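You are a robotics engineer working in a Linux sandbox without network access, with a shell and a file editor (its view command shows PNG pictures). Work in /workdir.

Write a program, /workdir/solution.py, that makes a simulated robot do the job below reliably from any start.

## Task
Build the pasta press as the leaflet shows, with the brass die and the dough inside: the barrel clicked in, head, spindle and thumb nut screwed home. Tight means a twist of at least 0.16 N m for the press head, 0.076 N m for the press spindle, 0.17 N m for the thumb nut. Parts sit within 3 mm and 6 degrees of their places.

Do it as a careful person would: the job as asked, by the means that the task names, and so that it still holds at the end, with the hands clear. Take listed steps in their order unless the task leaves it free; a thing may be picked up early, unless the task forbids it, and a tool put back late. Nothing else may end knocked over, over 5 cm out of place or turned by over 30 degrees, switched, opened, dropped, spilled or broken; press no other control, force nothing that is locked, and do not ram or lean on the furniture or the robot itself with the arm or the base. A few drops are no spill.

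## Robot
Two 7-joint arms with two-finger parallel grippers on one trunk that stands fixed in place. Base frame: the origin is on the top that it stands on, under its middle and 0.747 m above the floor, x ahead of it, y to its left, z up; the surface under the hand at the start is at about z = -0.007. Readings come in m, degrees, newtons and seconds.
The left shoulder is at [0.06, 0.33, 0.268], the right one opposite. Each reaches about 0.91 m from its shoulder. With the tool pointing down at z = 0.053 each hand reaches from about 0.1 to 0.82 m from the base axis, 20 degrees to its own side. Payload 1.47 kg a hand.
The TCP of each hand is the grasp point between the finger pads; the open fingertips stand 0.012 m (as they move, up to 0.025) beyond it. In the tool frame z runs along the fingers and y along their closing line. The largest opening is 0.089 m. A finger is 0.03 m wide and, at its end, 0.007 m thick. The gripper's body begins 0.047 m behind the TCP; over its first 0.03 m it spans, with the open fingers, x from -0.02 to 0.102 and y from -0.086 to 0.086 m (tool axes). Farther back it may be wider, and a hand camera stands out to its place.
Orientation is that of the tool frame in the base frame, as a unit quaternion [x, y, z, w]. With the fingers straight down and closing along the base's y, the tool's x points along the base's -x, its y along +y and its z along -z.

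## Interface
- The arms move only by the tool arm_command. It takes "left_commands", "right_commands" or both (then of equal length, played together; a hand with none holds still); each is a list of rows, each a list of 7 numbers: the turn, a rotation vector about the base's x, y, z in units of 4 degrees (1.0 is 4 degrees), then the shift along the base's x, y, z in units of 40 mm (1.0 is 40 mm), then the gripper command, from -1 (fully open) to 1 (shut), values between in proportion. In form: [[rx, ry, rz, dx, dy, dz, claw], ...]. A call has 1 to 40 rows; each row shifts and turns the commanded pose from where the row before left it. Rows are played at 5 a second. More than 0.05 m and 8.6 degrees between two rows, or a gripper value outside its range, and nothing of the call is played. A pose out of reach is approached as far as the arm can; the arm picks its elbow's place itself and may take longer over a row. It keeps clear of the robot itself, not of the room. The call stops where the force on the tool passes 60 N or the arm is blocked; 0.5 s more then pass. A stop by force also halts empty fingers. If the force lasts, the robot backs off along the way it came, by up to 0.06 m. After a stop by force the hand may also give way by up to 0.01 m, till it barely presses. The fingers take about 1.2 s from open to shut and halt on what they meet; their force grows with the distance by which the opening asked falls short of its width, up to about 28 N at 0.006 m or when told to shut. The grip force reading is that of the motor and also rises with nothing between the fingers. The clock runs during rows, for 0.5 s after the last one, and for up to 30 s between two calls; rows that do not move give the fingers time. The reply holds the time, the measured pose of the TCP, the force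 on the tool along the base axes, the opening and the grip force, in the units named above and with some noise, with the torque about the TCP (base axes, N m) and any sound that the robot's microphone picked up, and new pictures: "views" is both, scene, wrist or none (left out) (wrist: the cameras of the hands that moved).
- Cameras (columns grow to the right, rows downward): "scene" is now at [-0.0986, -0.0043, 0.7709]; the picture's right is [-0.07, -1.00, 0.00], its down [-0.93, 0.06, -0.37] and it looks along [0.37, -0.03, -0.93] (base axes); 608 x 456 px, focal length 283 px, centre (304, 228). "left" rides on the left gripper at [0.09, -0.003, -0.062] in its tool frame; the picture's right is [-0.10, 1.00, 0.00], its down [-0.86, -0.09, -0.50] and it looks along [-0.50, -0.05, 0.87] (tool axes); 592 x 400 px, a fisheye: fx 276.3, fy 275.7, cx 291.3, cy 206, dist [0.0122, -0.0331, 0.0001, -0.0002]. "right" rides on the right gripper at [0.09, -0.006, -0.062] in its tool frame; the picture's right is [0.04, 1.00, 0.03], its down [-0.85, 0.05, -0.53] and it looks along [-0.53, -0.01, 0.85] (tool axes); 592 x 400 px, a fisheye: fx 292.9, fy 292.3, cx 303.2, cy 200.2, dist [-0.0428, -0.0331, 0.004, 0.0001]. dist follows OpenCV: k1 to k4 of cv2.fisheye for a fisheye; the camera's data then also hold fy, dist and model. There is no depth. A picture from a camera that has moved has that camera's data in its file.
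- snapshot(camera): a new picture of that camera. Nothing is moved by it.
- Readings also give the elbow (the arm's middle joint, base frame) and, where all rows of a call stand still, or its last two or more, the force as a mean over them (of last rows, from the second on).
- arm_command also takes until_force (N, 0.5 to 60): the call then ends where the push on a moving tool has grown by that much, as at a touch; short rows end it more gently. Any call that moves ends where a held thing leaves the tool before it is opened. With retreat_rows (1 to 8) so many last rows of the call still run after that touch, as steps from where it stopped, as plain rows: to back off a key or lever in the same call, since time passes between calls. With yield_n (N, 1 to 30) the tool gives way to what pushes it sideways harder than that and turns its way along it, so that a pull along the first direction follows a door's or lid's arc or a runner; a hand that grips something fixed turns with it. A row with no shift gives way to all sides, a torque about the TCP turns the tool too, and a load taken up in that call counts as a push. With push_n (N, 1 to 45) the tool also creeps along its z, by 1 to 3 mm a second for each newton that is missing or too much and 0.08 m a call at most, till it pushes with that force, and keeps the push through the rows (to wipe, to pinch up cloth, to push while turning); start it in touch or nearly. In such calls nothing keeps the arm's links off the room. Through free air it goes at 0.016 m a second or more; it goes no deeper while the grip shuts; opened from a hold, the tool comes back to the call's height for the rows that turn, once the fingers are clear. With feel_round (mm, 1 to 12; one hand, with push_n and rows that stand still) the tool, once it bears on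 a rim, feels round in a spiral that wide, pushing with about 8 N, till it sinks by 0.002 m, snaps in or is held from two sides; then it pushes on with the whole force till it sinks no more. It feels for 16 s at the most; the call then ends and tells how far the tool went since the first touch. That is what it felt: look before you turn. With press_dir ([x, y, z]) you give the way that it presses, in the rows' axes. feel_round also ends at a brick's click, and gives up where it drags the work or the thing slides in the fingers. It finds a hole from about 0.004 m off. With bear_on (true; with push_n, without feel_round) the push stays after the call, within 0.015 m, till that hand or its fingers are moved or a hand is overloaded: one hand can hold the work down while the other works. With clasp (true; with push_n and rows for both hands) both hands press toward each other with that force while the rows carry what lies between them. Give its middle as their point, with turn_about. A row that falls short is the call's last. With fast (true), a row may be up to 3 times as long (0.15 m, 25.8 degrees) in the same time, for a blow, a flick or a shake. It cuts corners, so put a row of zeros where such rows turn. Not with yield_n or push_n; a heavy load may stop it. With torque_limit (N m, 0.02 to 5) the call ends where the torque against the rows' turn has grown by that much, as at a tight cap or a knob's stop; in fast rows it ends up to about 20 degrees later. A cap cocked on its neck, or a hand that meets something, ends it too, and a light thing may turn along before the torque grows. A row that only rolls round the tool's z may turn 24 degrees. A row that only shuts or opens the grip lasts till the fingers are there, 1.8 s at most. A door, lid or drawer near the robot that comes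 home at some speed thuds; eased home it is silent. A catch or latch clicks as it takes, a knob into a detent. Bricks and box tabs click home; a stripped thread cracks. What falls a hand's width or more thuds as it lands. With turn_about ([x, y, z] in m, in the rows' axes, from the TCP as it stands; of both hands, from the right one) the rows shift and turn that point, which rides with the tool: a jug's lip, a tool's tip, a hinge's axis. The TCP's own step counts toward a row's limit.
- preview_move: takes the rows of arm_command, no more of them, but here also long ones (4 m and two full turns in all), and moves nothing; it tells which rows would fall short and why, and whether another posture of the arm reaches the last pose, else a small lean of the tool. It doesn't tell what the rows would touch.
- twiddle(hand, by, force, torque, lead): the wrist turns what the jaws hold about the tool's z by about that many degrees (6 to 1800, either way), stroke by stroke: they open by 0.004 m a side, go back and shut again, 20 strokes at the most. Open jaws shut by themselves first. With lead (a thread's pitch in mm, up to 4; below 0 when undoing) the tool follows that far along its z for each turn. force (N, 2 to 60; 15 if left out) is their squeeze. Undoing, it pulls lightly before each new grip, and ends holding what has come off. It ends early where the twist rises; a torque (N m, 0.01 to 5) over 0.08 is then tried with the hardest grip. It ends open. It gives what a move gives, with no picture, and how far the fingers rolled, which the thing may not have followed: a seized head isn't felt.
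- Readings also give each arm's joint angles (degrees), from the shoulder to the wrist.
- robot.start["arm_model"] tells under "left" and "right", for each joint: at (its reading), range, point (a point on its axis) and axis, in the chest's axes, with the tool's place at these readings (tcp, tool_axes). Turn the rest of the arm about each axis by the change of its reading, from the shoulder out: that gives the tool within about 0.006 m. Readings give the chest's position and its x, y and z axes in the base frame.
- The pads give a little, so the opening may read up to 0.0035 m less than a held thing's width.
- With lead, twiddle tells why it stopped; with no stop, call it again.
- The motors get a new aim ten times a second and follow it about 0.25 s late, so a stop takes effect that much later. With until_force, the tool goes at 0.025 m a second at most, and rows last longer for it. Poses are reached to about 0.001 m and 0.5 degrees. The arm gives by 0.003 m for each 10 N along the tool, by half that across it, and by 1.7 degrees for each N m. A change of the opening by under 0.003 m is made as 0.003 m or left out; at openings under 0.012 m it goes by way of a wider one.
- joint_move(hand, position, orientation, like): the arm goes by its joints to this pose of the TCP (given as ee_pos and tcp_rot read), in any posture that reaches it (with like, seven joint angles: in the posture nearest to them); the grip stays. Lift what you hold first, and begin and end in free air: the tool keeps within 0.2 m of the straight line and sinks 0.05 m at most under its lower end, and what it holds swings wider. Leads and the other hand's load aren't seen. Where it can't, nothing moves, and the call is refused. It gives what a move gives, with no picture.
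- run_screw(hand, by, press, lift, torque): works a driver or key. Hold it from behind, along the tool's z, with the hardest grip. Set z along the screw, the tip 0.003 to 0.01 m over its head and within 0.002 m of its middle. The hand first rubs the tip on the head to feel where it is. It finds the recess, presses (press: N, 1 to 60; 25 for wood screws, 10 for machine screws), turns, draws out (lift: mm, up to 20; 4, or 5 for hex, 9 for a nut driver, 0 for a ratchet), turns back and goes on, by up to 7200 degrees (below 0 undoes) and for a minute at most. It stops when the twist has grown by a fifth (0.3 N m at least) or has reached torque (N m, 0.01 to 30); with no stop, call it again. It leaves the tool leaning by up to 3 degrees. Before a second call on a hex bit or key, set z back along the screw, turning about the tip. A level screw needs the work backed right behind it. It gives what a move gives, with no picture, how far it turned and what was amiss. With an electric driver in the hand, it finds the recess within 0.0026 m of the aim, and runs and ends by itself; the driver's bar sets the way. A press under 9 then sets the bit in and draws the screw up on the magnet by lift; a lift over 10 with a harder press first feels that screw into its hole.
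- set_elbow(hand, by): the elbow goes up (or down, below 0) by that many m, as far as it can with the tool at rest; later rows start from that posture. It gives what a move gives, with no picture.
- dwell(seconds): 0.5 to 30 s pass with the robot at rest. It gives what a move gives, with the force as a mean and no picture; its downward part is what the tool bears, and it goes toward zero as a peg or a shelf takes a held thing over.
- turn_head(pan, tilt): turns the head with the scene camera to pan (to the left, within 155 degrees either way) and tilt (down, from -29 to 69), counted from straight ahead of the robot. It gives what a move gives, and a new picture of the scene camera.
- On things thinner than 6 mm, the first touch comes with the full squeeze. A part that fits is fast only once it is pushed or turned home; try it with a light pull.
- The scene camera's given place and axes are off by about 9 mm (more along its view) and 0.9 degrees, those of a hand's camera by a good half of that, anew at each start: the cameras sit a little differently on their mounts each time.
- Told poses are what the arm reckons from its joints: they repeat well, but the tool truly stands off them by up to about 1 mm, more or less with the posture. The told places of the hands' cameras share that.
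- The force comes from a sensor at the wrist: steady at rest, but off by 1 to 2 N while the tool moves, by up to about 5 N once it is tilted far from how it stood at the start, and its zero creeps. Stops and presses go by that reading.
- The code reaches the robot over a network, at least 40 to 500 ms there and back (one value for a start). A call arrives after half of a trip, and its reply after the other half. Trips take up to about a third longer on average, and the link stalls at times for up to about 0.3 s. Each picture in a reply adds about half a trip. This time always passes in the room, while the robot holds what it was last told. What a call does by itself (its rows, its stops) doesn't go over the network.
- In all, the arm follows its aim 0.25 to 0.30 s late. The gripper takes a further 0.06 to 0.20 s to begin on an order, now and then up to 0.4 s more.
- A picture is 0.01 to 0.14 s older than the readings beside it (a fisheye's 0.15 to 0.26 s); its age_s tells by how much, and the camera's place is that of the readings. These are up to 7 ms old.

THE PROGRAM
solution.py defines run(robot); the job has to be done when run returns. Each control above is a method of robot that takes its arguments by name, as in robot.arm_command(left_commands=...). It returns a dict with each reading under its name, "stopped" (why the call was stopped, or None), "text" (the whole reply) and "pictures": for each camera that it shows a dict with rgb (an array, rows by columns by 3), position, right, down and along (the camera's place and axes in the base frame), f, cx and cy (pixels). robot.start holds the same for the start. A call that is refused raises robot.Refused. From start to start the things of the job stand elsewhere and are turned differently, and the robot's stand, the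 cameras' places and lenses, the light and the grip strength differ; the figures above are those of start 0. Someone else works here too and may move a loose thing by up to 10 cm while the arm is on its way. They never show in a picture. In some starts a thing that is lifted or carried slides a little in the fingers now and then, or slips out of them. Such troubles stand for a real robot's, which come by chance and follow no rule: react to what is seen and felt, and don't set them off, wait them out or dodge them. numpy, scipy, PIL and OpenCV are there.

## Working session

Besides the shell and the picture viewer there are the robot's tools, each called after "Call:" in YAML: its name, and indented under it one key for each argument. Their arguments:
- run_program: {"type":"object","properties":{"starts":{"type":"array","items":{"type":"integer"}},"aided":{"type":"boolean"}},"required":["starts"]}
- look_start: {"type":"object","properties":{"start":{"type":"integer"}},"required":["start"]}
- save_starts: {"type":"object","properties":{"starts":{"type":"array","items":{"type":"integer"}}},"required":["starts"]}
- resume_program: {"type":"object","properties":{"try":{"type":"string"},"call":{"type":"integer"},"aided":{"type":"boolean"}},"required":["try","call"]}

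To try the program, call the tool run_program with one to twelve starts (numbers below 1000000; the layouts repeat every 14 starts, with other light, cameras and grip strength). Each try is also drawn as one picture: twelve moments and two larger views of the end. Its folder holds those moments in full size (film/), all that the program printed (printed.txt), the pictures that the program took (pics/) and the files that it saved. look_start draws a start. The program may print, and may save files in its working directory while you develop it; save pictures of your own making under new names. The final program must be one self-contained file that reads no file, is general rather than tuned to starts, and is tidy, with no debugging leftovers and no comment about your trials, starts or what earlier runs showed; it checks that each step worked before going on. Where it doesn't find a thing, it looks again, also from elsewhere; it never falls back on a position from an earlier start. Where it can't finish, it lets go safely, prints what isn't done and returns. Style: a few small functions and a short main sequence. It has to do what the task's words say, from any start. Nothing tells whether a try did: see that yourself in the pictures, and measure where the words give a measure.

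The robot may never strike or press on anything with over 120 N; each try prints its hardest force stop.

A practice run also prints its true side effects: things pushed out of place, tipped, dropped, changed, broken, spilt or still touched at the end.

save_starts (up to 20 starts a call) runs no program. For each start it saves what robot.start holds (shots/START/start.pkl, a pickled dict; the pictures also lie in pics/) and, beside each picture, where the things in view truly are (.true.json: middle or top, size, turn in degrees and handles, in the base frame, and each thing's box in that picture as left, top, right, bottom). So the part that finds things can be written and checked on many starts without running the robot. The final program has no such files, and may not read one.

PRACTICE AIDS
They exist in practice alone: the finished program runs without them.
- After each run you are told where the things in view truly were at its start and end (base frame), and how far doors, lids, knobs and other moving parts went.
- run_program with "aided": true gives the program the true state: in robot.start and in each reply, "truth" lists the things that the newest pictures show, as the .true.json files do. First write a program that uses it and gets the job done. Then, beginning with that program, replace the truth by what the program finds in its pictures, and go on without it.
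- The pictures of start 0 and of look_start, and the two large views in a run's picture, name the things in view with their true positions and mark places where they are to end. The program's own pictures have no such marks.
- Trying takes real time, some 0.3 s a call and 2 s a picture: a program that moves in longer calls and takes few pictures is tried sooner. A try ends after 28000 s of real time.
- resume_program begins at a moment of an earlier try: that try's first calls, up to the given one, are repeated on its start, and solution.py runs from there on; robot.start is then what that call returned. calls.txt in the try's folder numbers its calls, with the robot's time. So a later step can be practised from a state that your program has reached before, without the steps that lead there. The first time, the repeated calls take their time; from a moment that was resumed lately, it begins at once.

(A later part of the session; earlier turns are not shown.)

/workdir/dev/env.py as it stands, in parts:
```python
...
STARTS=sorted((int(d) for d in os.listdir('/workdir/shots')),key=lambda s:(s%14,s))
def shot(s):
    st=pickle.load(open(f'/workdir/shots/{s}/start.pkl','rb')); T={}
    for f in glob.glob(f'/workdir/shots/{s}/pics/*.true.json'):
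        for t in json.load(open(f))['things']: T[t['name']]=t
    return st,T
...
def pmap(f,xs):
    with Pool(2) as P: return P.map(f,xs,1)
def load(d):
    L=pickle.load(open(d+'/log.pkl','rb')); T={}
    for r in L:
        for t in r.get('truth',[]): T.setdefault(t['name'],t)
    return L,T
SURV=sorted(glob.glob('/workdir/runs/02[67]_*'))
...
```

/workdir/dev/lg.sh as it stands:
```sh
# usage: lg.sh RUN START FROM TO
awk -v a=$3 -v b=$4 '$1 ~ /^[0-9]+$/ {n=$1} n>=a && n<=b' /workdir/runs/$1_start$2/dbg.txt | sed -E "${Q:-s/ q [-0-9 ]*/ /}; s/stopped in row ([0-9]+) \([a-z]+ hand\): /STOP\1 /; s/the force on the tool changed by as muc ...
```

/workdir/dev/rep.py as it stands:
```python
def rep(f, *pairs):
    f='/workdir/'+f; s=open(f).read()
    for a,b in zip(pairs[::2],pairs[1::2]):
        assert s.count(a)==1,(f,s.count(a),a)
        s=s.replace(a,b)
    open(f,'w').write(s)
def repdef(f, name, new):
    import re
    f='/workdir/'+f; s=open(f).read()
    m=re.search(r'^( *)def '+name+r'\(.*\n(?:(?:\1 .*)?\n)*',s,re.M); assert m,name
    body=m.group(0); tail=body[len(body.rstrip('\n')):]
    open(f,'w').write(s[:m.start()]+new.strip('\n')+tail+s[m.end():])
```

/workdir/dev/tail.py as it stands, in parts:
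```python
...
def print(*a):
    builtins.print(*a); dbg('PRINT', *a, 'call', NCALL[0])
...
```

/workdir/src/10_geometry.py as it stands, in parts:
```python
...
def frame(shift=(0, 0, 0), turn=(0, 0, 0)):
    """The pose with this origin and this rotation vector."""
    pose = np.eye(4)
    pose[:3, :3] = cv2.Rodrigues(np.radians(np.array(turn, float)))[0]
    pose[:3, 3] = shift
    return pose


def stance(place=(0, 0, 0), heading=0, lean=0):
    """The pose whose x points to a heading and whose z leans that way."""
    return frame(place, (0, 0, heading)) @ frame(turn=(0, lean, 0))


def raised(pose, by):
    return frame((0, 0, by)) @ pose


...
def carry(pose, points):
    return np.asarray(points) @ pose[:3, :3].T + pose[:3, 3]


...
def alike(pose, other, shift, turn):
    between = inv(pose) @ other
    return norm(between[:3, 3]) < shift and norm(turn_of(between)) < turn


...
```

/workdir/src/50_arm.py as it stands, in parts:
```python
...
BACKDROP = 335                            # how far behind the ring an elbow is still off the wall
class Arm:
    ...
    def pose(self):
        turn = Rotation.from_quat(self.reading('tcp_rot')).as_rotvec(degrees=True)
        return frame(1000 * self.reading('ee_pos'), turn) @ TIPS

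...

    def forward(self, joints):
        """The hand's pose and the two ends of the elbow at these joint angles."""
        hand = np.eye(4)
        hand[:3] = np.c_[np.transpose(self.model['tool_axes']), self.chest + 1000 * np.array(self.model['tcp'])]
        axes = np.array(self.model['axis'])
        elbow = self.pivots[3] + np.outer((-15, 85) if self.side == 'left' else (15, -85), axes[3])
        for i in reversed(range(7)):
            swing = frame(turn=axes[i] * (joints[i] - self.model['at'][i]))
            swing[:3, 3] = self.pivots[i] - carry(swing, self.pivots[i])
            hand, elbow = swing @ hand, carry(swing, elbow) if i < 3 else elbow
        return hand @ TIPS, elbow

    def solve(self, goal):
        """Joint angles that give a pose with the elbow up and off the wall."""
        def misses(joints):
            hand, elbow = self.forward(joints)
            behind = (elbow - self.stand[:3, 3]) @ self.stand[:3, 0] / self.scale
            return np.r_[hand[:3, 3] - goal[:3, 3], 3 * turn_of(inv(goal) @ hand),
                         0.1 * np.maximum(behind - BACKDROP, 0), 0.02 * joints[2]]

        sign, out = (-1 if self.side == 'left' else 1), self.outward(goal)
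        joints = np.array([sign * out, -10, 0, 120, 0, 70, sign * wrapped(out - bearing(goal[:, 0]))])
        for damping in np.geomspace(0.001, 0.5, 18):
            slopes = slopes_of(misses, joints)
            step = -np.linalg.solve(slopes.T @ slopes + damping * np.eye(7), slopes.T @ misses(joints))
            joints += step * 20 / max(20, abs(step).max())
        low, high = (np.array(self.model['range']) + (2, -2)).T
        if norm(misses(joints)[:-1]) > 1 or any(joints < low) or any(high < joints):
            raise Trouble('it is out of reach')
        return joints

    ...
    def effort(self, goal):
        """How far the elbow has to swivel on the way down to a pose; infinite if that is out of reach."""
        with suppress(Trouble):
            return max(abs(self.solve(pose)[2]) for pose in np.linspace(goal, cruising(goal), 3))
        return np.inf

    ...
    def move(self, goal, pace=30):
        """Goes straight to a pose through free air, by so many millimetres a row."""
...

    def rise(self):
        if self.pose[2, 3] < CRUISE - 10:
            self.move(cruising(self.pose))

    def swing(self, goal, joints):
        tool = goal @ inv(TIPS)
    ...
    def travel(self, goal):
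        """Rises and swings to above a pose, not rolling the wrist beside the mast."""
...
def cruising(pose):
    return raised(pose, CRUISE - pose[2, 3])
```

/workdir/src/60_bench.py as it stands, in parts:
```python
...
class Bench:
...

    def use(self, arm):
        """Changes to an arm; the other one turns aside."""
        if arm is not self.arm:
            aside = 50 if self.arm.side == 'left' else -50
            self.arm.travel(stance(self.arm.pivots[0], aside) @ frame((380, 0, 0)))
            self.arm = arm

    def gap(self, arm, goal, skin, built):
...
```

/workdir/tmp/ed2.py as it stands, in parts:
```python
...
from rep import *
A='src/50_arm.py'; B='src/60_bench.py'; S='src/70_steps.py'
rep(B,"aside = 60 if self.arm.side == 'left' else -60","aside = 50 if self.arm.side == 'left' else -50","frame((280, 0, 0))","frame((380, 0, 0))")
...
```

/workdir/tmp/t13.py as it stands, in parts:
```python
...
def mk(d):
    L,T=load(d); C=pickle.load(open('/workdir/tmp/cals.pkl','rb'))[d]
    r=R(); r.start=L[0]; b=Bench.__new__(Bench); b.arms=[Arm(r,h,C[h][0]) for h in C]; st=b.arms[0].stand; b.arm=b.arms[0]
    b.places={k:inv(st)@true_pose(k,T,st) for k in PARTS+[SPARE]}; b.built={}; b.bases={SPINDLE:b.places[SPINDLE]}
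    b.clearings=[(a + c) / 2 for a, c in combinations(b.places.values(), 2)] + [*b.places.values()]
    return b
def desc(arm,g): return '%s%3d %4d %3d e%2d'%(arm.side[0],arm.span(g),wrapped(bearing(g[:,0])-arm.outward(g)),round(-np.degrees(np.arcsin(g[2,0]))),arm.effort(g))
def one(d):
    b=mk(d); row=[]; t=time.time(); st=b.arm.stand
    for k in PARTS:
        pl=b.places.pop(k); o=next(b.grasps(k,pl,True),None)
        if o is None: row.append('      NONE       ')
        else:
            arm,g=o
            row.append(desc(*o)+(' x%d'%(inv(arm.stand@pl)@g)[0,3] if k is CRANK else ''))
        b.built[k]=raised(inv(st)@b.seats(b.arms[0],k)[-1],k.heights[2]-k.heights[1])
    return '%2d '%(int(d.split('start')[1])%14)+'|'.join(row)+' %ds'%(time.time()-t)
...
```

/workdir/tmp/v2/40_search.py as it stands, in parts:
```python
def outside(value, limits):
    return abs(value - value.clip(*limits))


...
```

```bash
cd /workdir && Q=s/zzz// W=260 sh dev/lg.sh 032 111 0 10; for s in 100 127 120 150 107; do echo == $s; grep -E "PRINT|CRASH|LIES|leant|passed 60|blocked|REFUSED" runs/032_start$s/dbg.txt | cut -c1-230; done
```

```text
1 travel/swing l t12 (521.3 176.3 321.1 h-117.4 t3.0) F -0.2 -0.1 -1.0 w88.8 0.0 q 23 0 -4 98 -2 80 -97 like -49 -19 0 117 0 82 0  stops so far: 1, the hardest at 83 N stopped (left hand): the force on the tool passed its limit at 83 N (the readings are from a
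2 travel/swing l t13 (515.3 207.8 325.8 h-106.4 t5.2) F -0.6 0.1 -0.4 w88.8 0.0 q 22 -4 -4 103 -4 78 -88 like -49 -19 0 117 0 82 0  stops so far: 2, the hardest at 83 N stopped (left hand): the force on the tool passed its limit at 60 N (the readings are from 
3 travel/swing l t15 (510.4 243.4 329.0 h-93.9 t7.1) F -1.1 -0.2 -0.8 w88.8 0.0 q 19 -8 -5 107 -6 76 -78 like -49 -19 0 117 0 82 0  stops so far: 3, the hardest at 83 N stopped (left hand): the force on the tool passed its limit at 60 N (the readings are from 
4 travel/swing l t16 (505.0 315.1 332.9 h-72.1 t8.6) F -0.5 -0.1 -0.5 w88.8 0.1 q 9 -12 -4 110 -6 75 -65 like -49 -19 0 117 0 82 0  stops so far: 4, the hardest at 87 N stopped (left hand): the force on the tool passed its limit at 87 N (the readings are from 
CRASH ValueError('need at least one array to concatenate') run:1081 drop_run:1122 __init__:634 calibrate:755 adjust:747 fit:322
real 30 cpu 10
== 100
110 convey/travel/swing REFUSED it found no way there; nothing moved
111 convey/travel/swing REFUSED it found no way there; nothing moved
112 convey/travel/swing REFUSED it found no way there; nothing moved
113 convey/travel/swing REFUSED it found no way there; nothing moved
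114 convey/travel/swing REFUSED it found no way there; nothing moved
115 convey/travel/swing REFUSED it found no way there; nothing moved
120 convey/travel/swing REFUSED it found no way there; nothing moved
121 convey/travel/swing REFUSED it found no way there; nothing moved
122 convey/travel/swing REFUSED it found no way there; nothing moved
123 convey/travel/swing REFUSED it found no way there; nothing moved
124 convey/travel/swing REFUSED it found no way there; nothing moved
125 convey/travel/swing REFUSED it found no way there; nothing moved
PRINT thumb nut no hand gets there
LIES thumb nut (array([ 130., -268.,    0.]), [-0.008, 0.008], -107.0, 0)
153 convey/travel/swing REFUSED it found no way there; nothing moved
154 convey/travel/swing REFUSED it found no way there; nothing moved
LIES barrel (array([165., 168.,  15.]), [-0.011, 0.041], -121.0, 90)
225 convey/travel/swing REFUSED it found no way there; nothing moved
226 convey/travel/swing REFUSED it found no way there; nothing moved
227 convey/travel/swing REFUSED it found no way there; nothing moved
228 convey/travel/swing REFUSED it found no way there; nothing moved
229 convey/travel/swing REFUSED it found no way there; nothing moved
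LIES brass die (array([-210., 1301., -740.]), [-0.748, -0.731], -72.0, 0)
LIES dough (array([227.,  70.,  10.]), [-0.008, 0.028], -85.0, 0)
PRINT piston the hand met something on its way down
LIES piston (array([200., 201.,   2.]), [-0.008, 0.013], -96.0, 0)
417 drop_run/move r t786 (127.2 -116.2 93.3 h73.2 t-16.0) F -0.1 -0.1 -2.9 w56.0 27.7 q 120 -112 -62 181 -74 100 45  right hand out of reach, approached as far as the arm can: row 5 (row 5: joint 2, 4 at its end (1 is at the shoul
LIES head (array([183.,   0.,  19.]), [0.004, 0.034], -10.0, 180)
LIES spindle (array([201., -97.,  14.]), [-0.015, 0.044], -159.0, 72)
CRASH KeyError(Kind(name='spindle', shape=[Tube(radius=12.8, foot=64.6, top=79, bore=0, x=0, y=0, fillet=1), Tube(radius=6.8, foot=6, top=65, bore=0, x=0, y=0, fillet=2), Box(back=-4.5, front=4.5, half=4.5, foot=79, top=89.8), Tub
== 127
LIES thumb nut (array([568., 516.,   4.]), [-0.013, 0.021], 133.0, 90)
130 drop_run/move l t263 (458.3 313.1 184.5 h-2.7 t-28.7) F -0.3 0.2 -3.0 w41.2 27.3 q -14 -33 20 160 23 23 -16  the left forearm leant on something, up to 50 N stops so far: 1 stopped in row 6 (left hand): the arm was blocked (fo
132 drop_run/let_go/move l t267 (457.4 310.7 224.2 h-3.1 t-27.9) F -0.22 0.19 0.23 w55.2 0.0 q -15 -38 19 156 21 33 -15  the left forearm leant on something, up to 47 N stops so far: 1
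133 drop_run/let_go/move l t269 (459.1 311.4 227.7 h-3.1 t-28.2) F -0.31 0.34 0.79 w54.8 0.0 q -20 -38 23 155 25 34 -18  the left forearm leant on something, up to 70 N stops so far: 2 stopped in row 3 (left hand): the arm was blo
LIES barrel (array([251., 243.,  12.]), [-0.019, 0.044], -95.0, 90)
176 convey/travel/swing l t330 (274.9 241.9 357.4 h41.0 t3.1) F 0.1 -0.3 0.0 w48.8 0.0 q -26 -55 21 129 21 102 32 like 29 -11 0 109 0 81 61  the left forearm leant on something, up to 51 N stops so far: 3 stopped (left hand): the 
177 convey/travel/swing l t333 (276.9 243.0 359.9 h41.4 t-3.2) F 0.1 -0.3 0.0 w48.8 0.0 q -30 -56 23 128 22 103 30 like 29 -11 0 109 0 81 41  the left forearm leant on something, up to 46 N stops so far: 4 stopped (left hand): the
178 convey/travel/swing l t335 (287.2 243.0 368.3 h42.6 t3.7) F 0.5 -0.4 -0.2 w48.8 0.1 q -25 -52 21 126 20 101 35 like 29 -11 0 109 0 81 81  the left forearm leant on something, up to 27 N stops so far: 5 stopped (left hand): the
179 convey/travel/swing l t337 (288.8 245.4 370.2 h41.1 t-3.7) F 0.4 -0.1 0.0 w48.8 0.0 q -28 -53 22 126 21 102 31 like 29 -11 0 109 0 81 -88  the left forearm leant on something, up to 57 N stops so far: 6 stopped (left hand): th
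180 convey/travel/swing l t341 (299.9 245.5 377.0 h27.8 t-4.3) F 0.2 -0.1 -0.1 w48.8 0.1 q -28 -50 22 124 21 101 19 like 29 -11 0 109 0 81 -68  the left forearm leant on something, up to 29 N stops so far: 7 stopped (left hand): t
181 convey/travel/swing l t344 (312.0 243.7 382.3 h9.7 t-5.0) F 0.1 -0.3 0.0 w48.8 0.0 q -26 -47 21 122 20 100 2 like 29 -11 0 109 0 81 -108  the left forearm leant on something, up to 44 N stops so far: 8 stopped (left hand): the
182 convey/travel/swing l t347 (323.7 242.2 385.9 h3.4 t-5.4) F 0.6 -0.4 0.2 w48.8 0.2 q -20 -43 19 120 18 98 0 like 29 -11 0 109 0 81 -18  the left forearm leant on something, up to 42 N stops so far: 9 stopped (left hand): the a
183 convey/travel/swing l t350 (328.9 242.3 387.7 h0.1 t-5.2) F -0.2 -0.2 -0.2 w48.8 0.1 q -24 -43 21 119 19 98 -4 like 29 -11 0 109 0 81 -48  the left forearm leant on something, up to 68 N stops so far: 10 stopped (left hand): t
184 convey/travel/swing l t353 (344.5 235.4 387.3 h-1.0 t-5.4) F 0.1 -0.1 0.2 w48.8 0.1 q -16 -37 18 118 16 95 0 like 29 -11 0 109 0 81 21  the left forearm leant on something, up to 42 N stops so far: 11 stopped (left hand): the 
185 convey/travel/swing l t354 (347.1 233.7 388.6 h-1.7 t-5.6) F 0.3 0.0 0.1 w48.8 0.1 q -14 -37 17 117 15 95 0 like 29 -11 0 109 0 81 1  the left forearm leant on something, up to 26 N stops so far: 12 stopped (left hand): the ar
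186 convey/travel/swing l t356 (350.1 233.7 387.5 h1.0 t-5.4) F 0.2 -0.1 -0.5 w48.8 0.1 q -13 -36 17 117 15 95 3 like 29 -11 0 109 0 81 101  the left forearm leant on something, up to 41 N stops so far: 13 stopped (left hand): the
187 convey/travel/swing l t359 (353.1 233.9 387.1 h-3.6 t-5.1) F 0.5 -0.2 0.5 w48.8 0.2 q -17 -36 19 117 16 95 -3 like 29 -11 0 109 0 81 -128  the left forearm leant on something, up to 53 N stops so far: 14 stopped (left hand): t
LIES brass die (array([405., 179.,  -1.]), [-0.009, 0.007], -64.0, 0)
LIES dough (array([338., 325.,   7.]), [-0.016, 0.031], 83.0, 87)
PRINT piston it is not where it was
LIES piston (array([1503.,   10., -731.]), [-0.755, -0.707], 51.0, 90)
LIES head None
LIES spindle None
CRASH KeyError(Kind(name='spindle', shape=[Tube(radius=12.8, foot=64.6, top=79, bore=0, x=0, y=0, fillet=1), Tube(radius=6.8, foot=6, top=65, bore=0, x=0, y=0, fillet=2), Box(back=-4.5, front=4.5, half=4.5, foot=79, top=89.8), Tub
== 120
LIES thumb nut (array([ 571., -416.,    2.]), [-0.006, 0.01], 172.0, 0)
LIES barrel (array([257., 203.,  17.]), [-0.02, 0.054], -72.0, 90)
LIES brass die (array([  27.,   65., -737.]), [-0.746, -0.729], -75.0, 0)
LIES dough (array([298.,  30.,  12.]), [-0.006, 0.03], -91.0, 0)
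LIES piston (array([180., 205.,  13.]), [-0.01, 0.037], 1.0, 90)
LIES head (array([71.,  9., 23.]), [-0.015, 0.061], 91.0, 90)
LIES spindle (array([ 216., -162.,    7.]), [-0.018, 0.031], -40.0, 84)
CRASH KeyError(Kind(name='spindle', shape=[Tube(radius=12.8, foot=64.6, top=79, bore=0, x=0, y=0, fillet=1), Tube(radius=6.8, foot=6, top=65, bore=0, x=0, y=0, fillet=2), Box(back=-4.5, front=4.5, half=4.5, foot=79, top=89.8), Tub
== 150
PRINT thumb nut the left arm fell short
LIES thumb nut None
LIES barrel (array([398., 237.,  16.]), [-0.022, 0.054], -29.0, 90)
215 travel/rise/move l t396 (538.0 147.1 252.2 h-20.5 t-49.4) F 0.4 -1.0 1.5 w88.7 0.0 q 21 -17 -5 152 -24 -5 20  the left forearm leant on something, up to 41 N stops so far: 1 stopped in row 7 (left hand): the arm was blocked (f
216 travel/rise/move l t398 (538.9 146.0 273.6 h-20.6 t-49.4) F 0.5 -1.2 1.1 w88.7 0.0 q 25 -19 -8 150 -22 0 18  the left forearm leant on something, up to 19 N stops so far: 2 stopped in row 3 (left hand): the arm was blocked (fo
217 travel/rise/move l t399 (538.1 144.7 272.4 h-21.3 t-48.8) F 0.8 -1.0 1.0 w88.7 0.0 q 26 -19 -9 150 -22 0 17  the left forearm leant on something, up to 56 N stops so far: 3 stopped in row 2 (left hand): the arm was blocked (fo
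218 travel/rise/move l t400 (537.4 141.7 274.0 h-22.0 t-48.3) F 0.5 -1.0 1.1 w88.7 0.2 q 27 -19 -9 149 -21 1 17  the left forearm leant on something, up to 49 N stops so far: 4 stopped in row 2 (left hand): the arm was blocked (fo
219 travel/rise/move l t401 (536.4 139.1 275.0 h-22.7 t-47.6) F 0.6 -1.1 1.4 w88.7 0.0 q 28 -20 -9 149 -21 3 16  the left forearm leant on something, up to 54 N stops so far: 5 stopped in row 2 (left hand): the arm was blocked; th
220 travel/rise/move l t403 (544.0 126.9 276.1 h-23.3 t-47.0) F 0.3 -0.9 1.1 w88.7 0.1 q 28 -17 -8 146 -20 4 16  the left forearm leant on something, up to 52 N stops so far: 6 stopped in row 2 (left hand): the arm was blocked (fo
LIES brass die None
222 travel/rise/move l t409 (542.9 122.9 313.5 h-24.2 t-46.4) F 0.56 -0.95 1.26 w50.8 0.1 q 32 -21 -10 142 -17 12 13  the left forearm leant on something, up to 56 N stops so far: 6
223 travel/rise/move l t410 (543.6 123.7 313.1 h-24.2 t-46.3) F 0.6 -0.9 0.9 w50.8 0.0 q 32 -20 -10 142 -17 12 13  the left forearm leant on something, up to 63 N stops so far: 7 stopped in row 2 (left hand): the arm was blocked (
224 convey/travel/swing l t413 (542.0 129.3 309.5 h-18.0 t-44.5) F 0.5 -0.8 1.2 w50.8 0.2 q 31 -21 -9 141 -16 15 17 like -45 -48 35 127 25 94 145  the left forearm leant on something, up to 55 N stops so far: 8 stopped (left hand)
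225 travel/rise/move l t414 (541.8 127.1 314.9 h-18.4 t-44.0) F 0.65 -0.99 0.99 w50.8 0.0 q 31 -21 -8 140 -16 17 16  the left forearm leant on something, up to 43 N stops so far: 8
226 travel/rise/move l t416 (541.0 125.7 315.6 h-18.5 t-43.9) F 0.86 -0.94 0.92 w50.8 0.0 q 31 -21 -8 140 -16 17 16  the left forearm leant on something, up to 63 N stops so far: 9 stopped in row 3 (left hand): the arm was blocked
227 convey/travel/swing l t417 (538.4 130.6 311.8 h-19.2 t-42.4) F 0.4 -1.2 0.7 w50.8 0.1 q 29 -21 -6 140 -14 19 15 like -45 -48 35 127 25 94 -44  the left forearm leant on something, up to 64 N stops so far: 10 stopped (left hand
228 convey/travel/swing l t420 (536.9 136.4 307.1 h-14.4 t-41.1) F 0.8 -1.0 0.8 w50.8 0.0 q 28 -21 -5 139 -14 20 18 like -45 -48 35 127 25 94 105  the left forearm leant on something, up to 58 N stops so far: 11 stopped (left hand
229 travel/rise/move l t423 (535.1 133.2 314.7 h-15.1 t-40.3) F 0.61 -1.05 0.79 w50.8 0.0 q 28 -21 -5 138 -13 23 17  the left forearm leant on something, up to 48 N stops so far: 11
230 travel/rise/move l t424 (536.6 133.2 316.9 h-14.5 t-40.7) F 0.95 -1.23 0.89 w50.8 0.1 q 28 -21 -5 138 -13 23 17  the left forearm leant on something, up to 70 N stops so far: 12 stopped in row 3 (left hand): the arm was blocke
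231 convey/travel/swing l t426 (541.6 131.7 310.9 h-16.9 t-38.7) F 0.7 -0.9 0.8 w50.8 0.1 q 26 -19 -2 136 -11 25 15 like -45 -48 35 127 25 94 -64  the left forearm leant on something, up to 63 N stops so far: 13 stopped (left hand
232 convey/travel/swing l t428 (535.9 158.6 316.5 h-15.5 t-36.5) F 0.9 -0.9 0.5 w50.8 0.1 q 21 -21 0 135 -9 29 12 like -46 -57 32 133 31 91 -29  the left forearm leant on something, up to 25 N stops so far: 14 stopped (left hand):
233 convey/travel/swing l t431 (532.3 162.0 311.9 h-16.3 t-35.3) F 0.8 -1.0 0.7 w50.8 0.1 q 20 -21 0 135 -9 31 11 like -48 -60 28 138 39 91 -64  the left forearm leant on something, up to 51 N stops so far: 15 stopped (left hand):
234 convey/travel/swing l t439 (527.5 163.1 306.5 h-16.8 t-33.8) F 0.4 -1.0 0.6 w50.8 0.0 q 20 -22 0 136 -8 32 10 like -49 -73 27 145 45 88 -48  the left forearm leant on something, up to 63 N stops so far: 16 stopped (left hand):
235 travel/rise/move l t442 (527.1 161.3 316.6 h-17.2 t-33.5) F 0.69 -1.14 0.79 w50.8 0.1 q 20 -22 0 134 -7 34 10  the left forearm leant on something, up to 32 N stops so far: 16
236 travel/rise/move l t443 (526.8 159.8 317.5 h-17.2 t-33.6) F 0.72 -1.27 0.71 w50.8 0.0 q 20 -22 1 134 -7 35 10  the left forearm leant on something, up to 65 N stops so far: 17 stopped in row 3 (left hand): the arm was blocked 
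237 convey/travel/swing l t444 (526.3 161.3 315.9 h-17.7 t-33.3) F 0.6 -1.0 0.7 w50.8 0.1 q 19 -22 1 134 -7 35 9 like -53 -71 22 148 53 92 -74  the left forearm leant on something, up to 72 N stops so far: 18 stopped (left hand): 
238 convey/travel/swing l t448 (522.7 164.5 311.2 h-19.1 t-31.8) F 0.8 -0.9 0.6 w50.8 0.0 q 20 -22 1 134 -7 36 8 like -48 -54 27 135 38 94 -84  the left forearm leant on something, up to 60 N stops so far: 19 stopped (left hand): 
239 convey/travel/swing l t453 (519.0 167.7 305.4 h-20.2 t-30.6) F 0.8 -1.2 0.4 w50.8 0.1 q 19 -22 1 134 -6 37 6 like -53 -59 21 143 50 96 -94  the left forearm leant on something, up to 57 N stops so far: 20 stopped (left hand): 
PRINT dough no hand gets there
240 let_go/grip/rest l t460 (518.8 167.6 305.5 h-20.3 t-30.6) F 0.96 -1.12 0.67 w64.8 0.1 q 19 -22 1 134 -6 37 6  the left forearm leant on something, up to 17 N stops so far: 20
241 drop_run/let_go/move l t462 (518.0 164.2 344.2 h-20.8 t-29.9) F 0.83 -1.06 0.64 w64.8 0.0 q 19 -22 1 127 -6 45 5  the left forearm leant on something, up to 50 N stops so far: 20
242 drop_run/let_go/move l t463 (517.9 163.0 343.9 h-20.9 t-29.9) F 0.9 -1.3 0.5 w64.8 0.0 q 19 -22 1 127 -6 45 5  the left forearm leant on something, up to 65 N stops so far: 21 stopped in row 2 (left hand): the arm was blocked 
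243 drop_run/grip/rest l t465 (518.0 163.7 344.3 h-21.1 t-29.8) F 0.93 -0.9 0.44 w88.7 0.0 q 19 -22 1 127 -5 45 4  the left forearm leant on something, up to 10 N stops so far: 21
244 convey/travel/swing l t469 (527.1 356.1 320.4 h-146.9 t-0.1) F 0.0 -0.5 -0.1 w88.7 0.2 q -3 -2 0 100 0 82 -150 like -14 -2 11 100 0 81 -150  the left forearm leant on something, up to 11 N stops so far: 21
LIES dough (array([348., 266.,  11.]), [-0.008, 0.029], 32.0, 0)
286 convey/travel/swing l t536 (368.2 230.8 354.6 h15.8 t3.3) F -0.3 -0.4 -0.2 w52.7 0.1 q -22 -32 25 117 16 93 16 like 25 -6 0 104 -1 90 -10  the left forearm leant on something, up to 99 N stops so far: 22 stopped (left hand): t
308 travel/rise/move l t576 (489.6 192.8 187.4 h-17.9 t-42.3) F 0.6 -1.1 1.2 w88.4 0.0 q 18 -21 1 163 8 -4 -7  the left forearm leant on something, up to 31 N stops so far: 23 stopped in row 4 (left hand): the arm was blocked (for
309 travel/rise/move l t578 (494.5 177.6 186.8 h-19.1 t-41.1) F 0.9 -1.0 1.1 w88.4 0.1 q 17 -19 4 161 8 -2 -5  the left forearm leant on something, up to 57 N stops so far: 24 stopped in row 2 (left hand): the arm was blocked (for
310 travel/rise/move l t579 (494.3 175.1 206.6 h-19.4 t-41.2) F 0.6 -1.0 0.8 w88.4 0.1 q 16 -22 5 159 7 1 -5  the left forearm leant on something, up to 26 N stops so far: 25 stopped in row 3 (left hand): the arm was blocked (fore
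311 travel/rise/move l t581 (499.4 158.7 208.4 h-20.7 t-39.9) F 0.8 -1.3 0.8 w88.4 0.0 q 14 -20 8 156 6 4 -3  the left forearm leant on something, up to 71 N stops so far: 26 stopped in row 2 (left hand): the arm was blocked (fore
312 travel/rise/move l t582 (495.7 152.9 229.1 h-21.7 t-38.5) F 0.8 -1.0 0.5 w88.4 0.0 q 14 -23 8 154 6 11 -3  the left forearm leant on something, up to 55 N stops so far: 27 stopped in row 3 (left hand): the arm was blocked (for
313 travel/rise/move l t583 (493.1 147.7 230.9 h-22.6 t-37.6) F 0.2 -1.3 0.8 w88.4 0.0 q 15 -23 8 153 6 13 -3  the left forearm leant on something, up to 60 N stops so far: 28 stopped in row 2 (left hand): the arm was blocked (for
LIES piston None
314 fetch/grip/rest l t585 (491.8 147.5 230.2 h-22.4 t-37.4) F 0.74 -0.91 0.71 w69.7 0.0 q 14 -24 9 153 6 13 -2  the left forearm leant on something, up to 30 N stops so far: 28
315 travel/rise/move l t592 (497.9 133.0 233.9 h-23.2 t-36.5) F 0.6 -1.1 0.6 w69.7 0.0 q 14 -21 11 150 4 15 -1  the left forearm leant on something, up to 63 N stops so far: 29 stopped in row 2 (left hand): the arm was blocked (fo
316 travel/rise/move l t595 (503.2 118.1 269.4 h-24.1 t-35.4) F 0.5 -1.0 0.4 w69.7 0.0 q 13 -22 12 143 4 23 0  the left forearm leant on something, up to 67 N stops so far: 30 stopped in row 4 (left hand): the arm was blocked (for
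317 travel/rise/move l t597 (502.2 116.9 317.7 h-24.2 t-35.2) F 0.6 -1.18 0.72 w69.7 0.1 q 14 -24 11 137 4 32 0  the left forearm leant on something, up to 22 N stops so far: 30
318 travel/rise/move l t598 (503.8 118.6 319.5 h-24.2 t-35.2) F 0.61 -1.07 0.34 w69.7 0.0 q 14 -24 11 136 4 32 0  the left forearm leant on something, up to 22 N stops so far: 30
319 convey/travel/swing l t600 (627.4 288.8 320.5 h-76.5 t-0.2) F -0.1 -0.2 -0.3 w69.7 0.0 q 13 19 -12 72 4 87 -75  the left forearm leant on something, up to 20 N stops so far: 30
PRINT head it is not where it was
LIES head (array([574., 209.,   7.]), [-0.008, 0.023], 8.0, 0)
LIES spindle (array([632., 449.,   5.]), [-0.02, 0.031], -16.0, 84)
CRASH KeyError(Kind(name='spindle', shape=[Tube(radius=12.8, foot=64.6, top=79, bore=0, x=0, y=0, fillet=1), Tube(radius=6.8, foot=6, top=65, bore=0, x=0, y=0, fillet=2), Box(back=-4.5, front=4.5, half=4.5, foot=79, top=89.8), Tub
== 107
126 drop_run/move r t262 (147.6 -181.4 128.3 h59.7 t-10.9) F -0.2 -0.3 -0.9 w25.5 27.8 q 104 -109 -38 179 -46 102 41  right hand out of reach, approached as far as the arm can: row 6 (row 6: joint 2, 4 at its end (1 is at the shou
LIES thumb nut (array([ 342., -116.,    4.]), [-0.004, 0.012], 16.0, 180)
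LIES barrel (array([102.,  45.,  19.]), [-0.008, 0.046], -174.0, 90)
246 convey/travel/swing REFUSED it found no way there; nothing moved
LIES brass die (array([ 42., 103.,   5.]), [-0.004, 0.013], 150.0, 180)
LIES dough (array([148.,  88.,  14.]), [-0.011, 0.038], -115.0, 87)
LIES piston (array([143.,  68.,  15.]), [-0.007, 0.037], -39.0, 90)
LIES head (array([   0., -252.,   24.]), [-0.007, 0.054], -48.0, 114)
536 drop_run/move r t904 (209.2 -109.0 133.0 h57.3 t-26.4) F -0.5 -0.1 -1.3 w25.5 28.5 q 101 -104 -55 180 -74 85 43  right hand out of reach, approached as far as the arm can: row 5 (row 5: joint 2, 4 at its end (1 is at the shoul
LIES spindle (array([ 187., -137.,    9.]), [-0.01, 0.028], -39.0, 84)
CRASH KeyError(Kind(name='spindle', shape=[Tube(radius=12.8, foot=64.6, top=79, bore=0, x=0, y=0, fillet=1), Tube(radius=6.8, foot=6, top=65, bore=0, x=0, y=0, fillet=2), Box(back=-4.5, front=4.5, half=4.5, foot=79, top=89.8), Tub
```

```bash
cd /workdir && grep -n -B1 "passed its limit" runs/032_start120/dbg.txt | cut -c1-200 | head -8; cat > tmp/t44.py <<'E'
exec(open('/workdir/dev/env.py').read())
RG={int(d.split('start')[1])%14:list(c.values())[0][0] for d,c in pickle.load(open('/workdir/tmp/cals.pkl','rb')).items() if c}
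seen=set()
for s in STARTS:
    st,T=shot(s); P=RG[s%14]; S=norm(P[:,0]); row=[]
    for h in ('left','right'):
        p=1e3*np.array(st[h+'_ee_pos']); row.append('%s %4d %4d %3d behind %4d q %s'%(h[0],*p,(p-P[:3,3])@P[:3,0]/S,np.round(st[h+'_joint angles']).astype(int)))
    key=(s%14,round(p[0]/20))
    if key not in seen: print(s%14,s,*row)
    seen.add(key)
E
python3 tmp/t44.py | head -30; W=130 sh dev/lg.sh 032 107 150 175 | head -30
```

```text
131-LIES thumb nut (array([ 571., -416.,    2.]), [-0.006, 0.01], 172.0, 0)
132:149 convey/travel/swing r t299 (513.5 -230.2 331.5 h-2.7 t-3.9) F -1.1 -0.4 -0.7 w88.4 0.1 q 19 -5 -5 102 -3 80 17 like -9 8 0 87 0 83 69  stops so far: 1, the hardest at 65 N stopped (right hand)
133:150 convey/travel/swing r t300 (512.6 -231.3 330.8 h-1.5 t-4.5) F 0.0 0.1 -0.7 w88.4 0.0 q 19 -5 -5 102 -4 80 16 like -9 27 0 58 0 109 0  stops so far: 2, the hardest at 77 N stopped (right hand):
134:151 convey/travel/swing r t301 (524.4 -273.9 323.9 h22.0 t-9.3) F -0.7 -1.5 -3.5 w88.4 0.1 q 17 -10 -7 110 -5 71 -10 like -9 8 0 87 0 83 -69  stops so far: 3, the hardest at 77 N stopped (right ha
0 0 l  327  215 356 behind  115 q [  64  -42  -26  127  -17   92 -137] r  376 -106 318 behind  173 q [  53  -19  -15  120   -5   78 -140]
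0 14 l  414  206 389 behind  202 q [  93  -37  -49  108  -27   97 -134] r  369 -127 392 behind  166 q [  58  -21  -19  109   -7   91 -140]
0 126 l  344  186 338 behind  133 q [  66  -36  -27  127  -16   87 -136] r  425 -182 301 behind  223 q [  66  -22  -37  121  -13   76 -146]
1 1 l  367  400 346 behind  127 q [-42 -34  20 126  11  87 155] r  433 -329 346 behind -453 q [  69  -37  -49  116  -27   90 -154]
1 127 l  332  467 384 behind  200 q [-55 -34  18 120  10  93 141] r  549 -329 357 behind -532 q [ 106  -29  -84   91  -29   92 -158]
1 155 l  419  436 367 behind  118 q [-61 -25  34 113  14  88 150] r  327 -330 357 behind -382 q [  62  -55  -33  128  -27  101 -144]
2 2 l  369  279 308 behind  149 q [  45  -38  -27  133  -16   82 -154] r  385  -68 321 behind  189 q [  39  -12    0  114    0   78 -141]
2 100 l  402  374 337 behind  176 q [-36 -28  22 124  10  83 162] r  316  -49 397 behind  118 q [  40  -18    6  107    2   90 -134]
2 114 l  465  372 290 behind  239 q [  74  -39  -62  119  -34   84 -156] r  462  -26 388 behind  262 q [  26    7   13   82   -2   91 -142]
3 3 l  394  411 327 behind  181 q [-57 -32  32 125  17  84 149] r  434 -329 327 behind  264 q [-59 -32  45 120  22  84 159]
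3 129 l  431  378 310 behind  220 q [-60 -29  41 123  19  80 155] r  549 -330 310 behind  380 q [ 103  -30  -85  100  -30   84 -157]
4 4 l  345  183 369 behind  127 q [  51  -32  -17  121   -9   89 -143] r  359 -154 328 behind  165 q [  62  -29  -24  125  -11   82 -138]
4 102 l  414  205 306 behind  194 q [  93  -42  -53  122  -33   87 -130] r  374 -112 367 behind  177 q [  56  -19  -17  112   -6   86 -140]
5 5 l  370  383 302 behind   84 q [-51 -38  30 133  19  82 151] r  433 -329 303 behind -440 q [  71  -40  -52  123  -31   86 -151]
5 103 l  357  542 396 behind  201 q [-30 -20  -4 109  -2  91 146] r  550 -329 357 behind -527 q [ 107  -31  -83   91  -31   93 -157]
5 145 l  371  435 301 behind  118 q [-38 -31  15 132   8  78 154] r  549 -329 302 behind -527 q [ 104  -35  -83  100  -35   86 -154]
5 173 l  313  482 395 behind  193 q [-34 -33   2 119   1  94 148] r  665 -330 216 behind -613 q [ -45   49   72   80  -46   84 -155]
6 6 l  462  -19 331 behind  302 q [  29   11   14   86   -3   83 -137] r   68 -730 288 behind -166 q [-86 -15  -2 122  -1  73  92]
7 7 l  446  392 376 behind  244 q [-58 -22  38 109  13  89 158] r  380  -87 300 behind  174 q [  45  -15   -7  120   -2   75 -142]
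8 8 l  305  245 394 behind   79 q [  66  -47  -25  123  -18  102 -136] r  385  -69 374 behind  196 q [  51  -12  -10  105   -2   86 -139]
8 106 l  420  416 322 behind  174 q [-46 -24  26 122  10  80 157] r  461  -22 329 behind  266 q [  24    6   14   94   -1   81 -142]
8 120 l  378  265 307 behind  149 q [  60  -40  -36  131  -22   84 -146] r  390  -32 315 behind  196 q [  38   -7    4  110    0   77 -138]
9 9 l  373  274 349 behind  166 q [  67  -43  -37  124  -24   93 -143] r  318  -33 366 behind  112 q [  44  -16    4  111    1   85 -132]
9 107 l  370  277 348 behind  163 q [  41  -35  -22  126  -12   87 -157] r  384  -75 301 behind  178 q [  41  -13   -3  118   -1   74 -141]
10 10 l  397  523 327 behind  210 q [-44 -18  12 118   4  79 147] r  549 -329 327 behind -508 q [-103  -25   87   97   25   85  161]
10 108 l  407  477 326 behind  171 q [-52 -22  24 120   9  80 149] r  433 -330 325 behind -429 q [-56 -30  43 120  20  83 160]
11 11 l  253  680 300 behind   79 q [-98 -18  32 120  10  75 110] r  462  -10 298 behind  254 q [  27    7   12   97   -2   76 -140]
11 109 l  369  279 378 behind  175 q [  65  -42  -34  120  -22   96 -145] r  508  -65 345 behind  296 q [   6   10   27   87   -4   84 -146]
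12 12 l  446  468 320 behind   58 q [-78 -22  49 115  17  80 145] r  550 -330 320 behind -566 q [ 105  -37  -81   97  -36   89 -153]
12 110 l  382  526 372 behind  144 q [-59 -21  22 112   8  87 141] r  433 -330 372 behind -481 q [-65 -33  46 112  23  92 157]
150 tour/move r t293 (206.0 -11.6 319.9 h155.3 t-0.2) F -0.15 -0.21 -0.04 w88.7 0.1 stops so far: 1
152 travel/swing r t296 (205.9 -11.2 319.7 h-144.5 t-0.1) F -0.2 -0.2 -0.4 w88.7 0.1 stops so far: 1
154 tour/move r t297 (205.9 -11.3 319.7 h-144.6 t-0.1) F -0.17 -0.14 -0.26 w88.7 0.1 stops so far: 1
LIES thumb nut (array([ 342., -116.,    4.]), [-0.004, 0.012], 16.0, 180)
156 travel/swing r t304 (342.1 -116.2 319.8 h-32.6 t0.3) F -0.5 -0.1 -0.1 w88.7 0.0 stops so far: 1
158 tour/move r t305 (342.1 -116.2 299.9 h-33.0 t-0.4) F -0.04 -0.02 -0.4 w88.7 0.0 stops so far: 1
160 rise/move r t307 (342.1 -115.9 320.2 h-33.0 t-0.4) F -0.4 -0.19 -0.12 w88.7 0.0 stops so far: 1
161 travel/swing r t310 (342.4 -116.1 320.4 h37.1 t15.7) F -0.1 0.0 -0.2 w88.7 0.1 stops so far: 1
163 tour/move r t311 (341.5 -116.3 300.1 h37.1 t16.0) F 0.02 -0.15 -0.35 w88.7 0.1 stops so far: 1
165 rise/move r t313 (341.5 -116.2 319.3 h37.1 t16.0) F -0.03 -0.33 0.16 w88.7 0.0 stops so far: 1
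166 travel/swing r t316 (342.0 -116.2 319.4 h107.2 t-0.1) F -0.2 -0.2 0.1 w88.7 0.0 stops so far: 1
168 tour/move r t317 (342.0 -116.1 300.8 h107.1 t-0.1) F -0.1 -0.09 -0.22 w88.7 0.0 stops so far: 1
170 grip/rest r t320 (342.0 -116.0 300.9 h107.1 t-0.1) F -0.31 -0.16 -0.03 w58.0 0.1 stops so far: 1
171 grip/rest l t322 (304.9 620.9 319.7 h49.8 t0.2) F -0.16 -0.35 -0.05 w58.0 0.0 stops so far: 1
172 rise/move r t325 (342.1 -116.2 320.1 h107.1 t-0.1) F -0.37 -0.31 0.11 w58.0 0.1 stops so far: 1
173 travel/swing r t327 (303.7 -622.2 320.5 h-50.3 t0.3) F 0.0 -0.3 -0.2 w58.0 0.0 stops so far: 1
174 travel/swing l t330 (305.7 620.9 320.4 h153.7 t0.2) F -0.2 -0.2 0.0 w58.0 0.0 stops so far: 1
175 travel/swing l t333 (101.5 26.8 320.4 h21.7 t-0.1) F -0.3 -0.2 -0.1 w58.0 0.1 stops so far: 1
```

```bash
cd /workdir && cat > tmp/ed3.py <<'E'
import sys; sys.path.insert(0,'/workdir/dev')
from rep import *
A='src/50_arm.py'; B='src/60_bench.py'; S='src/70_steps.py'
repdef(B,'use','''
    def use(self, arm):
        """Changes to an arm; the other one makes room."""
        if arm is not self.arm:
            self.arm.travel(self.arm.aloft(stance(self.arm.pivots[0] + (280, 0, 0))))
            self.arm = arm
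''')
rep(A,'''    def forward(self, joints):''','''    def behind(self, points):
        """How far points lie from the ring toward the wall."""
        return (points - self.stand[:3, 3]) @ self.stand[:3, 0] / self.scale

    def aloft(self, pose):
        """The nearest pose where the hand can turn freely."""
        return frame(min(0, 200 - self.behind(pose[:3, 3])) * self.stand[:3, 0]) @ cruising(pose)

    def forward(self, joints):''',
'''            behind = (elbow - self.stand[:3, 3]) @ self.stand[:3, 0] / self.scale
''','',
'np.maximum(behind - BACKDROP, 0)','np.maximum(self.behind(elbow) - BACKDROP, 0)',
"if norm(misses(joints)[:-1]) > 1 or any(joints < low) or any(high < joints):","if norm(misses(joints)[:-1]) > 1 or any(outside(joints, limits)) or self.behind(goal[:3, 3]) > 270:",
"low, high = (np.array","limits = (np.array")
repdef(A,'rise','''
    def rise(self):
        if not alike(self.pose, self.aloft(self.pose), 10, 1):
            self.move(self.aloft(self.pose))
''')
E
python3 tmp/ed3.py; cat > tmp/t45.py <<'E'
exec(open('/workdir/tmp/t13.py').read().split('def one')[0])
def one(d):
    b=mk(d); arm=b.arm; rng=np.random.default_rng(0); Q=[]
    while len(Q)<40:
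        p=carry(arm.stand,(rng.uniform(-260,120),rng.uniform(-280,280),0))
        g=stance((*p[:2],320),rng.uniform(-130,130),rng.choice([0,0,0,16,-16,-45,32]))
        if arm.effort(raised(g,-310))<np.inf: Q.append(arm.solve(g))
    def worst(a,b): return max(arm.behind(arm.forward(q)[1]).max() for q in np.linspace(a,b,9))
    R=[]
    for i in range(120):
        a,c=Q[rng.integers(40)],Q[rng.integers(40)]; row=[]
        for n in (1,1+int(abs(a-c)[2]/10),1+int(abs(a-c)[:3].max()/25),1+int(abs(a-c)[:3].max()/35)):
            qs=[a]
            for q in np.linspace(a,c,n+1)[1:]:
                with suppress(Trouble): qs.append(arm.solve(cruising(arm.forward(q)[0])))
            row.append(max(worst(*p) for p in pairwise(qs)))
        R.append(row)
    return d[-3:],np.max(R,0),np.percentile(R,90,0)
if __name__=='__main__':
    for t in pmap(one,[d for d in SURV if int(d.split('start')[1])%14 in (1,5,10,12)]): print(*t)
E
sed -i 's/^def one(d):/from itertools import pairwise\ndef one(d):/' tmp/t45.py; OMP_NUM_THREADS=1 python3 tmp/t45.py
```

```text
t10 [419.2915 399.5943 399.5943 401.9424] [383.84   358.8596 361.9184 361.0317]
110 [362.9209 364.1835 355.2439 364.1835] [335.6844 340.3494 340.2545 344.098 ]
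127 [406.1009 376.9845 378.887  378.887 ] [360.332  348.1979 345.5464 351.8208]
145 [410.4482 387.5376 382.7585 385.6427] [379.5438 358.6502 352.9885 358.6693]
150 [417.5118 397.6417 397.6417 400.5137] [390.3343 360.7419 362.1306 360.6882]
```

```bash
cd /workdir && python3 - <<'E'
s=open('tmp/t45.py').read()
a=s.index("        for n in (1,"); b=s.index("        R.append")
s=s[:a]+'''        row=[worst(a,c)]
        for vs in ([np.r_[q[0],10,q[2],85,0,85,q[6]] for q in (a,c)],[np.r_[(a[0]+c[0])/2,15,(a[2]+c[2])/2,80,0,85,c[6]]]):
            qs=[a,*vs,c] if row[0]>350 else [a,c]
            H=[arm.forward(q)[0][:3,3] for p in pairwise(qs) for q in np.linspace(*p,7)]
            row+=[max(worst(*p) for p in pairwise(qs)),arm.behind(np.array(H)).max(),-min(h[2] for h in H)]
'''+s[b:]
open('tmp/t45.py','w').write(s)
E
OMP_NUM_THREADS=1 python3 tmp/t45.py
```

```text
t10 [ 419.2889  386.8477  343.7884 -286.3661  375.051   162.1633 -286.3661] [ 383.84    368.873    85.6437 -307.1526  363.303    76.1052 -305.0776]
110 [ 362.9208  349.2232  249.9535 -281.5409  349.2232  111.2609 -281.5409] [ 335.6844  335.2535  107.0584 -300.5993  335.6844  101.7302 -300.5993]
127 [ 406.1008  371.6892  243.8371 -273.0803  366.1931  121.0722 -273.0803] [ 360.3319  340.8635   98.8856 -298.5487  348.1071   98.8856 -298.5487]
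145 [ 410.4462  366.9005  288.6746 -263.5871  362.9902  123.2313 -263.5871] [ 379.5418  346.8701  108.8716 -303.6489  352.0406  102.8492 -300.73  ]
150 [ 417.5099  386.6681  342.822  -271.3394  373.869   161.6096 -271.3394] [ 390.3343  370.2081  121.0817 -306.5941  368.4308   84.3714 -305.1656]
```

```bash
cd /workdir && sed -i 's/for vs in (.*):$/for vs in ([np.r_[(a[0]+c[0])\/2,25,(a[2]+c[2])\/2,58,0,97,c[6]]],[np.r_[(a+c)[[0,2]].mean(),20,0,66,0,94,c[6]]]):/' tmp/t45.py; OMP_NUM_THREADS=1 python3 tmp/t45.py
```

```text
t10 [ 419.2889  370.679   161.0515 -286.3661  388.0016  156.0695 -286.3661] [ 383.84    361.6315   76.1052 -309.1915  369.5121   76.1052 -309.1915]
110 [ 362.9208  349.2232  111.2609 -281.5409  349.2232  111.2609 -281.5409] [ 335.6844  335.6844  101.7302 -300.5993  335.6844  101.7302 -300.5993]
127 [ 406.1008  364.5306  112.1579 -273.0803  368.2849  118.1003 -273.0803] [ 360.3319  347.8879   98.8856 -298.5487  350.9132   98.8856 -298.5487]
145 [ 410.4462  359.7007  123.5346 -263.5871  371.0107  115.8858 -263.5871] [ 379.5418  349.374   102.8492 -306.1256  362.7242  102.8492 -306.1256]
150 [ 417.5099  370.2329  160.5657 -271.3394  387.2914  155.4672 -271.3394] [ 390.3343  364.6941   84.3714 -307.9596  377.1037   84.3714 -307.9596]
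```

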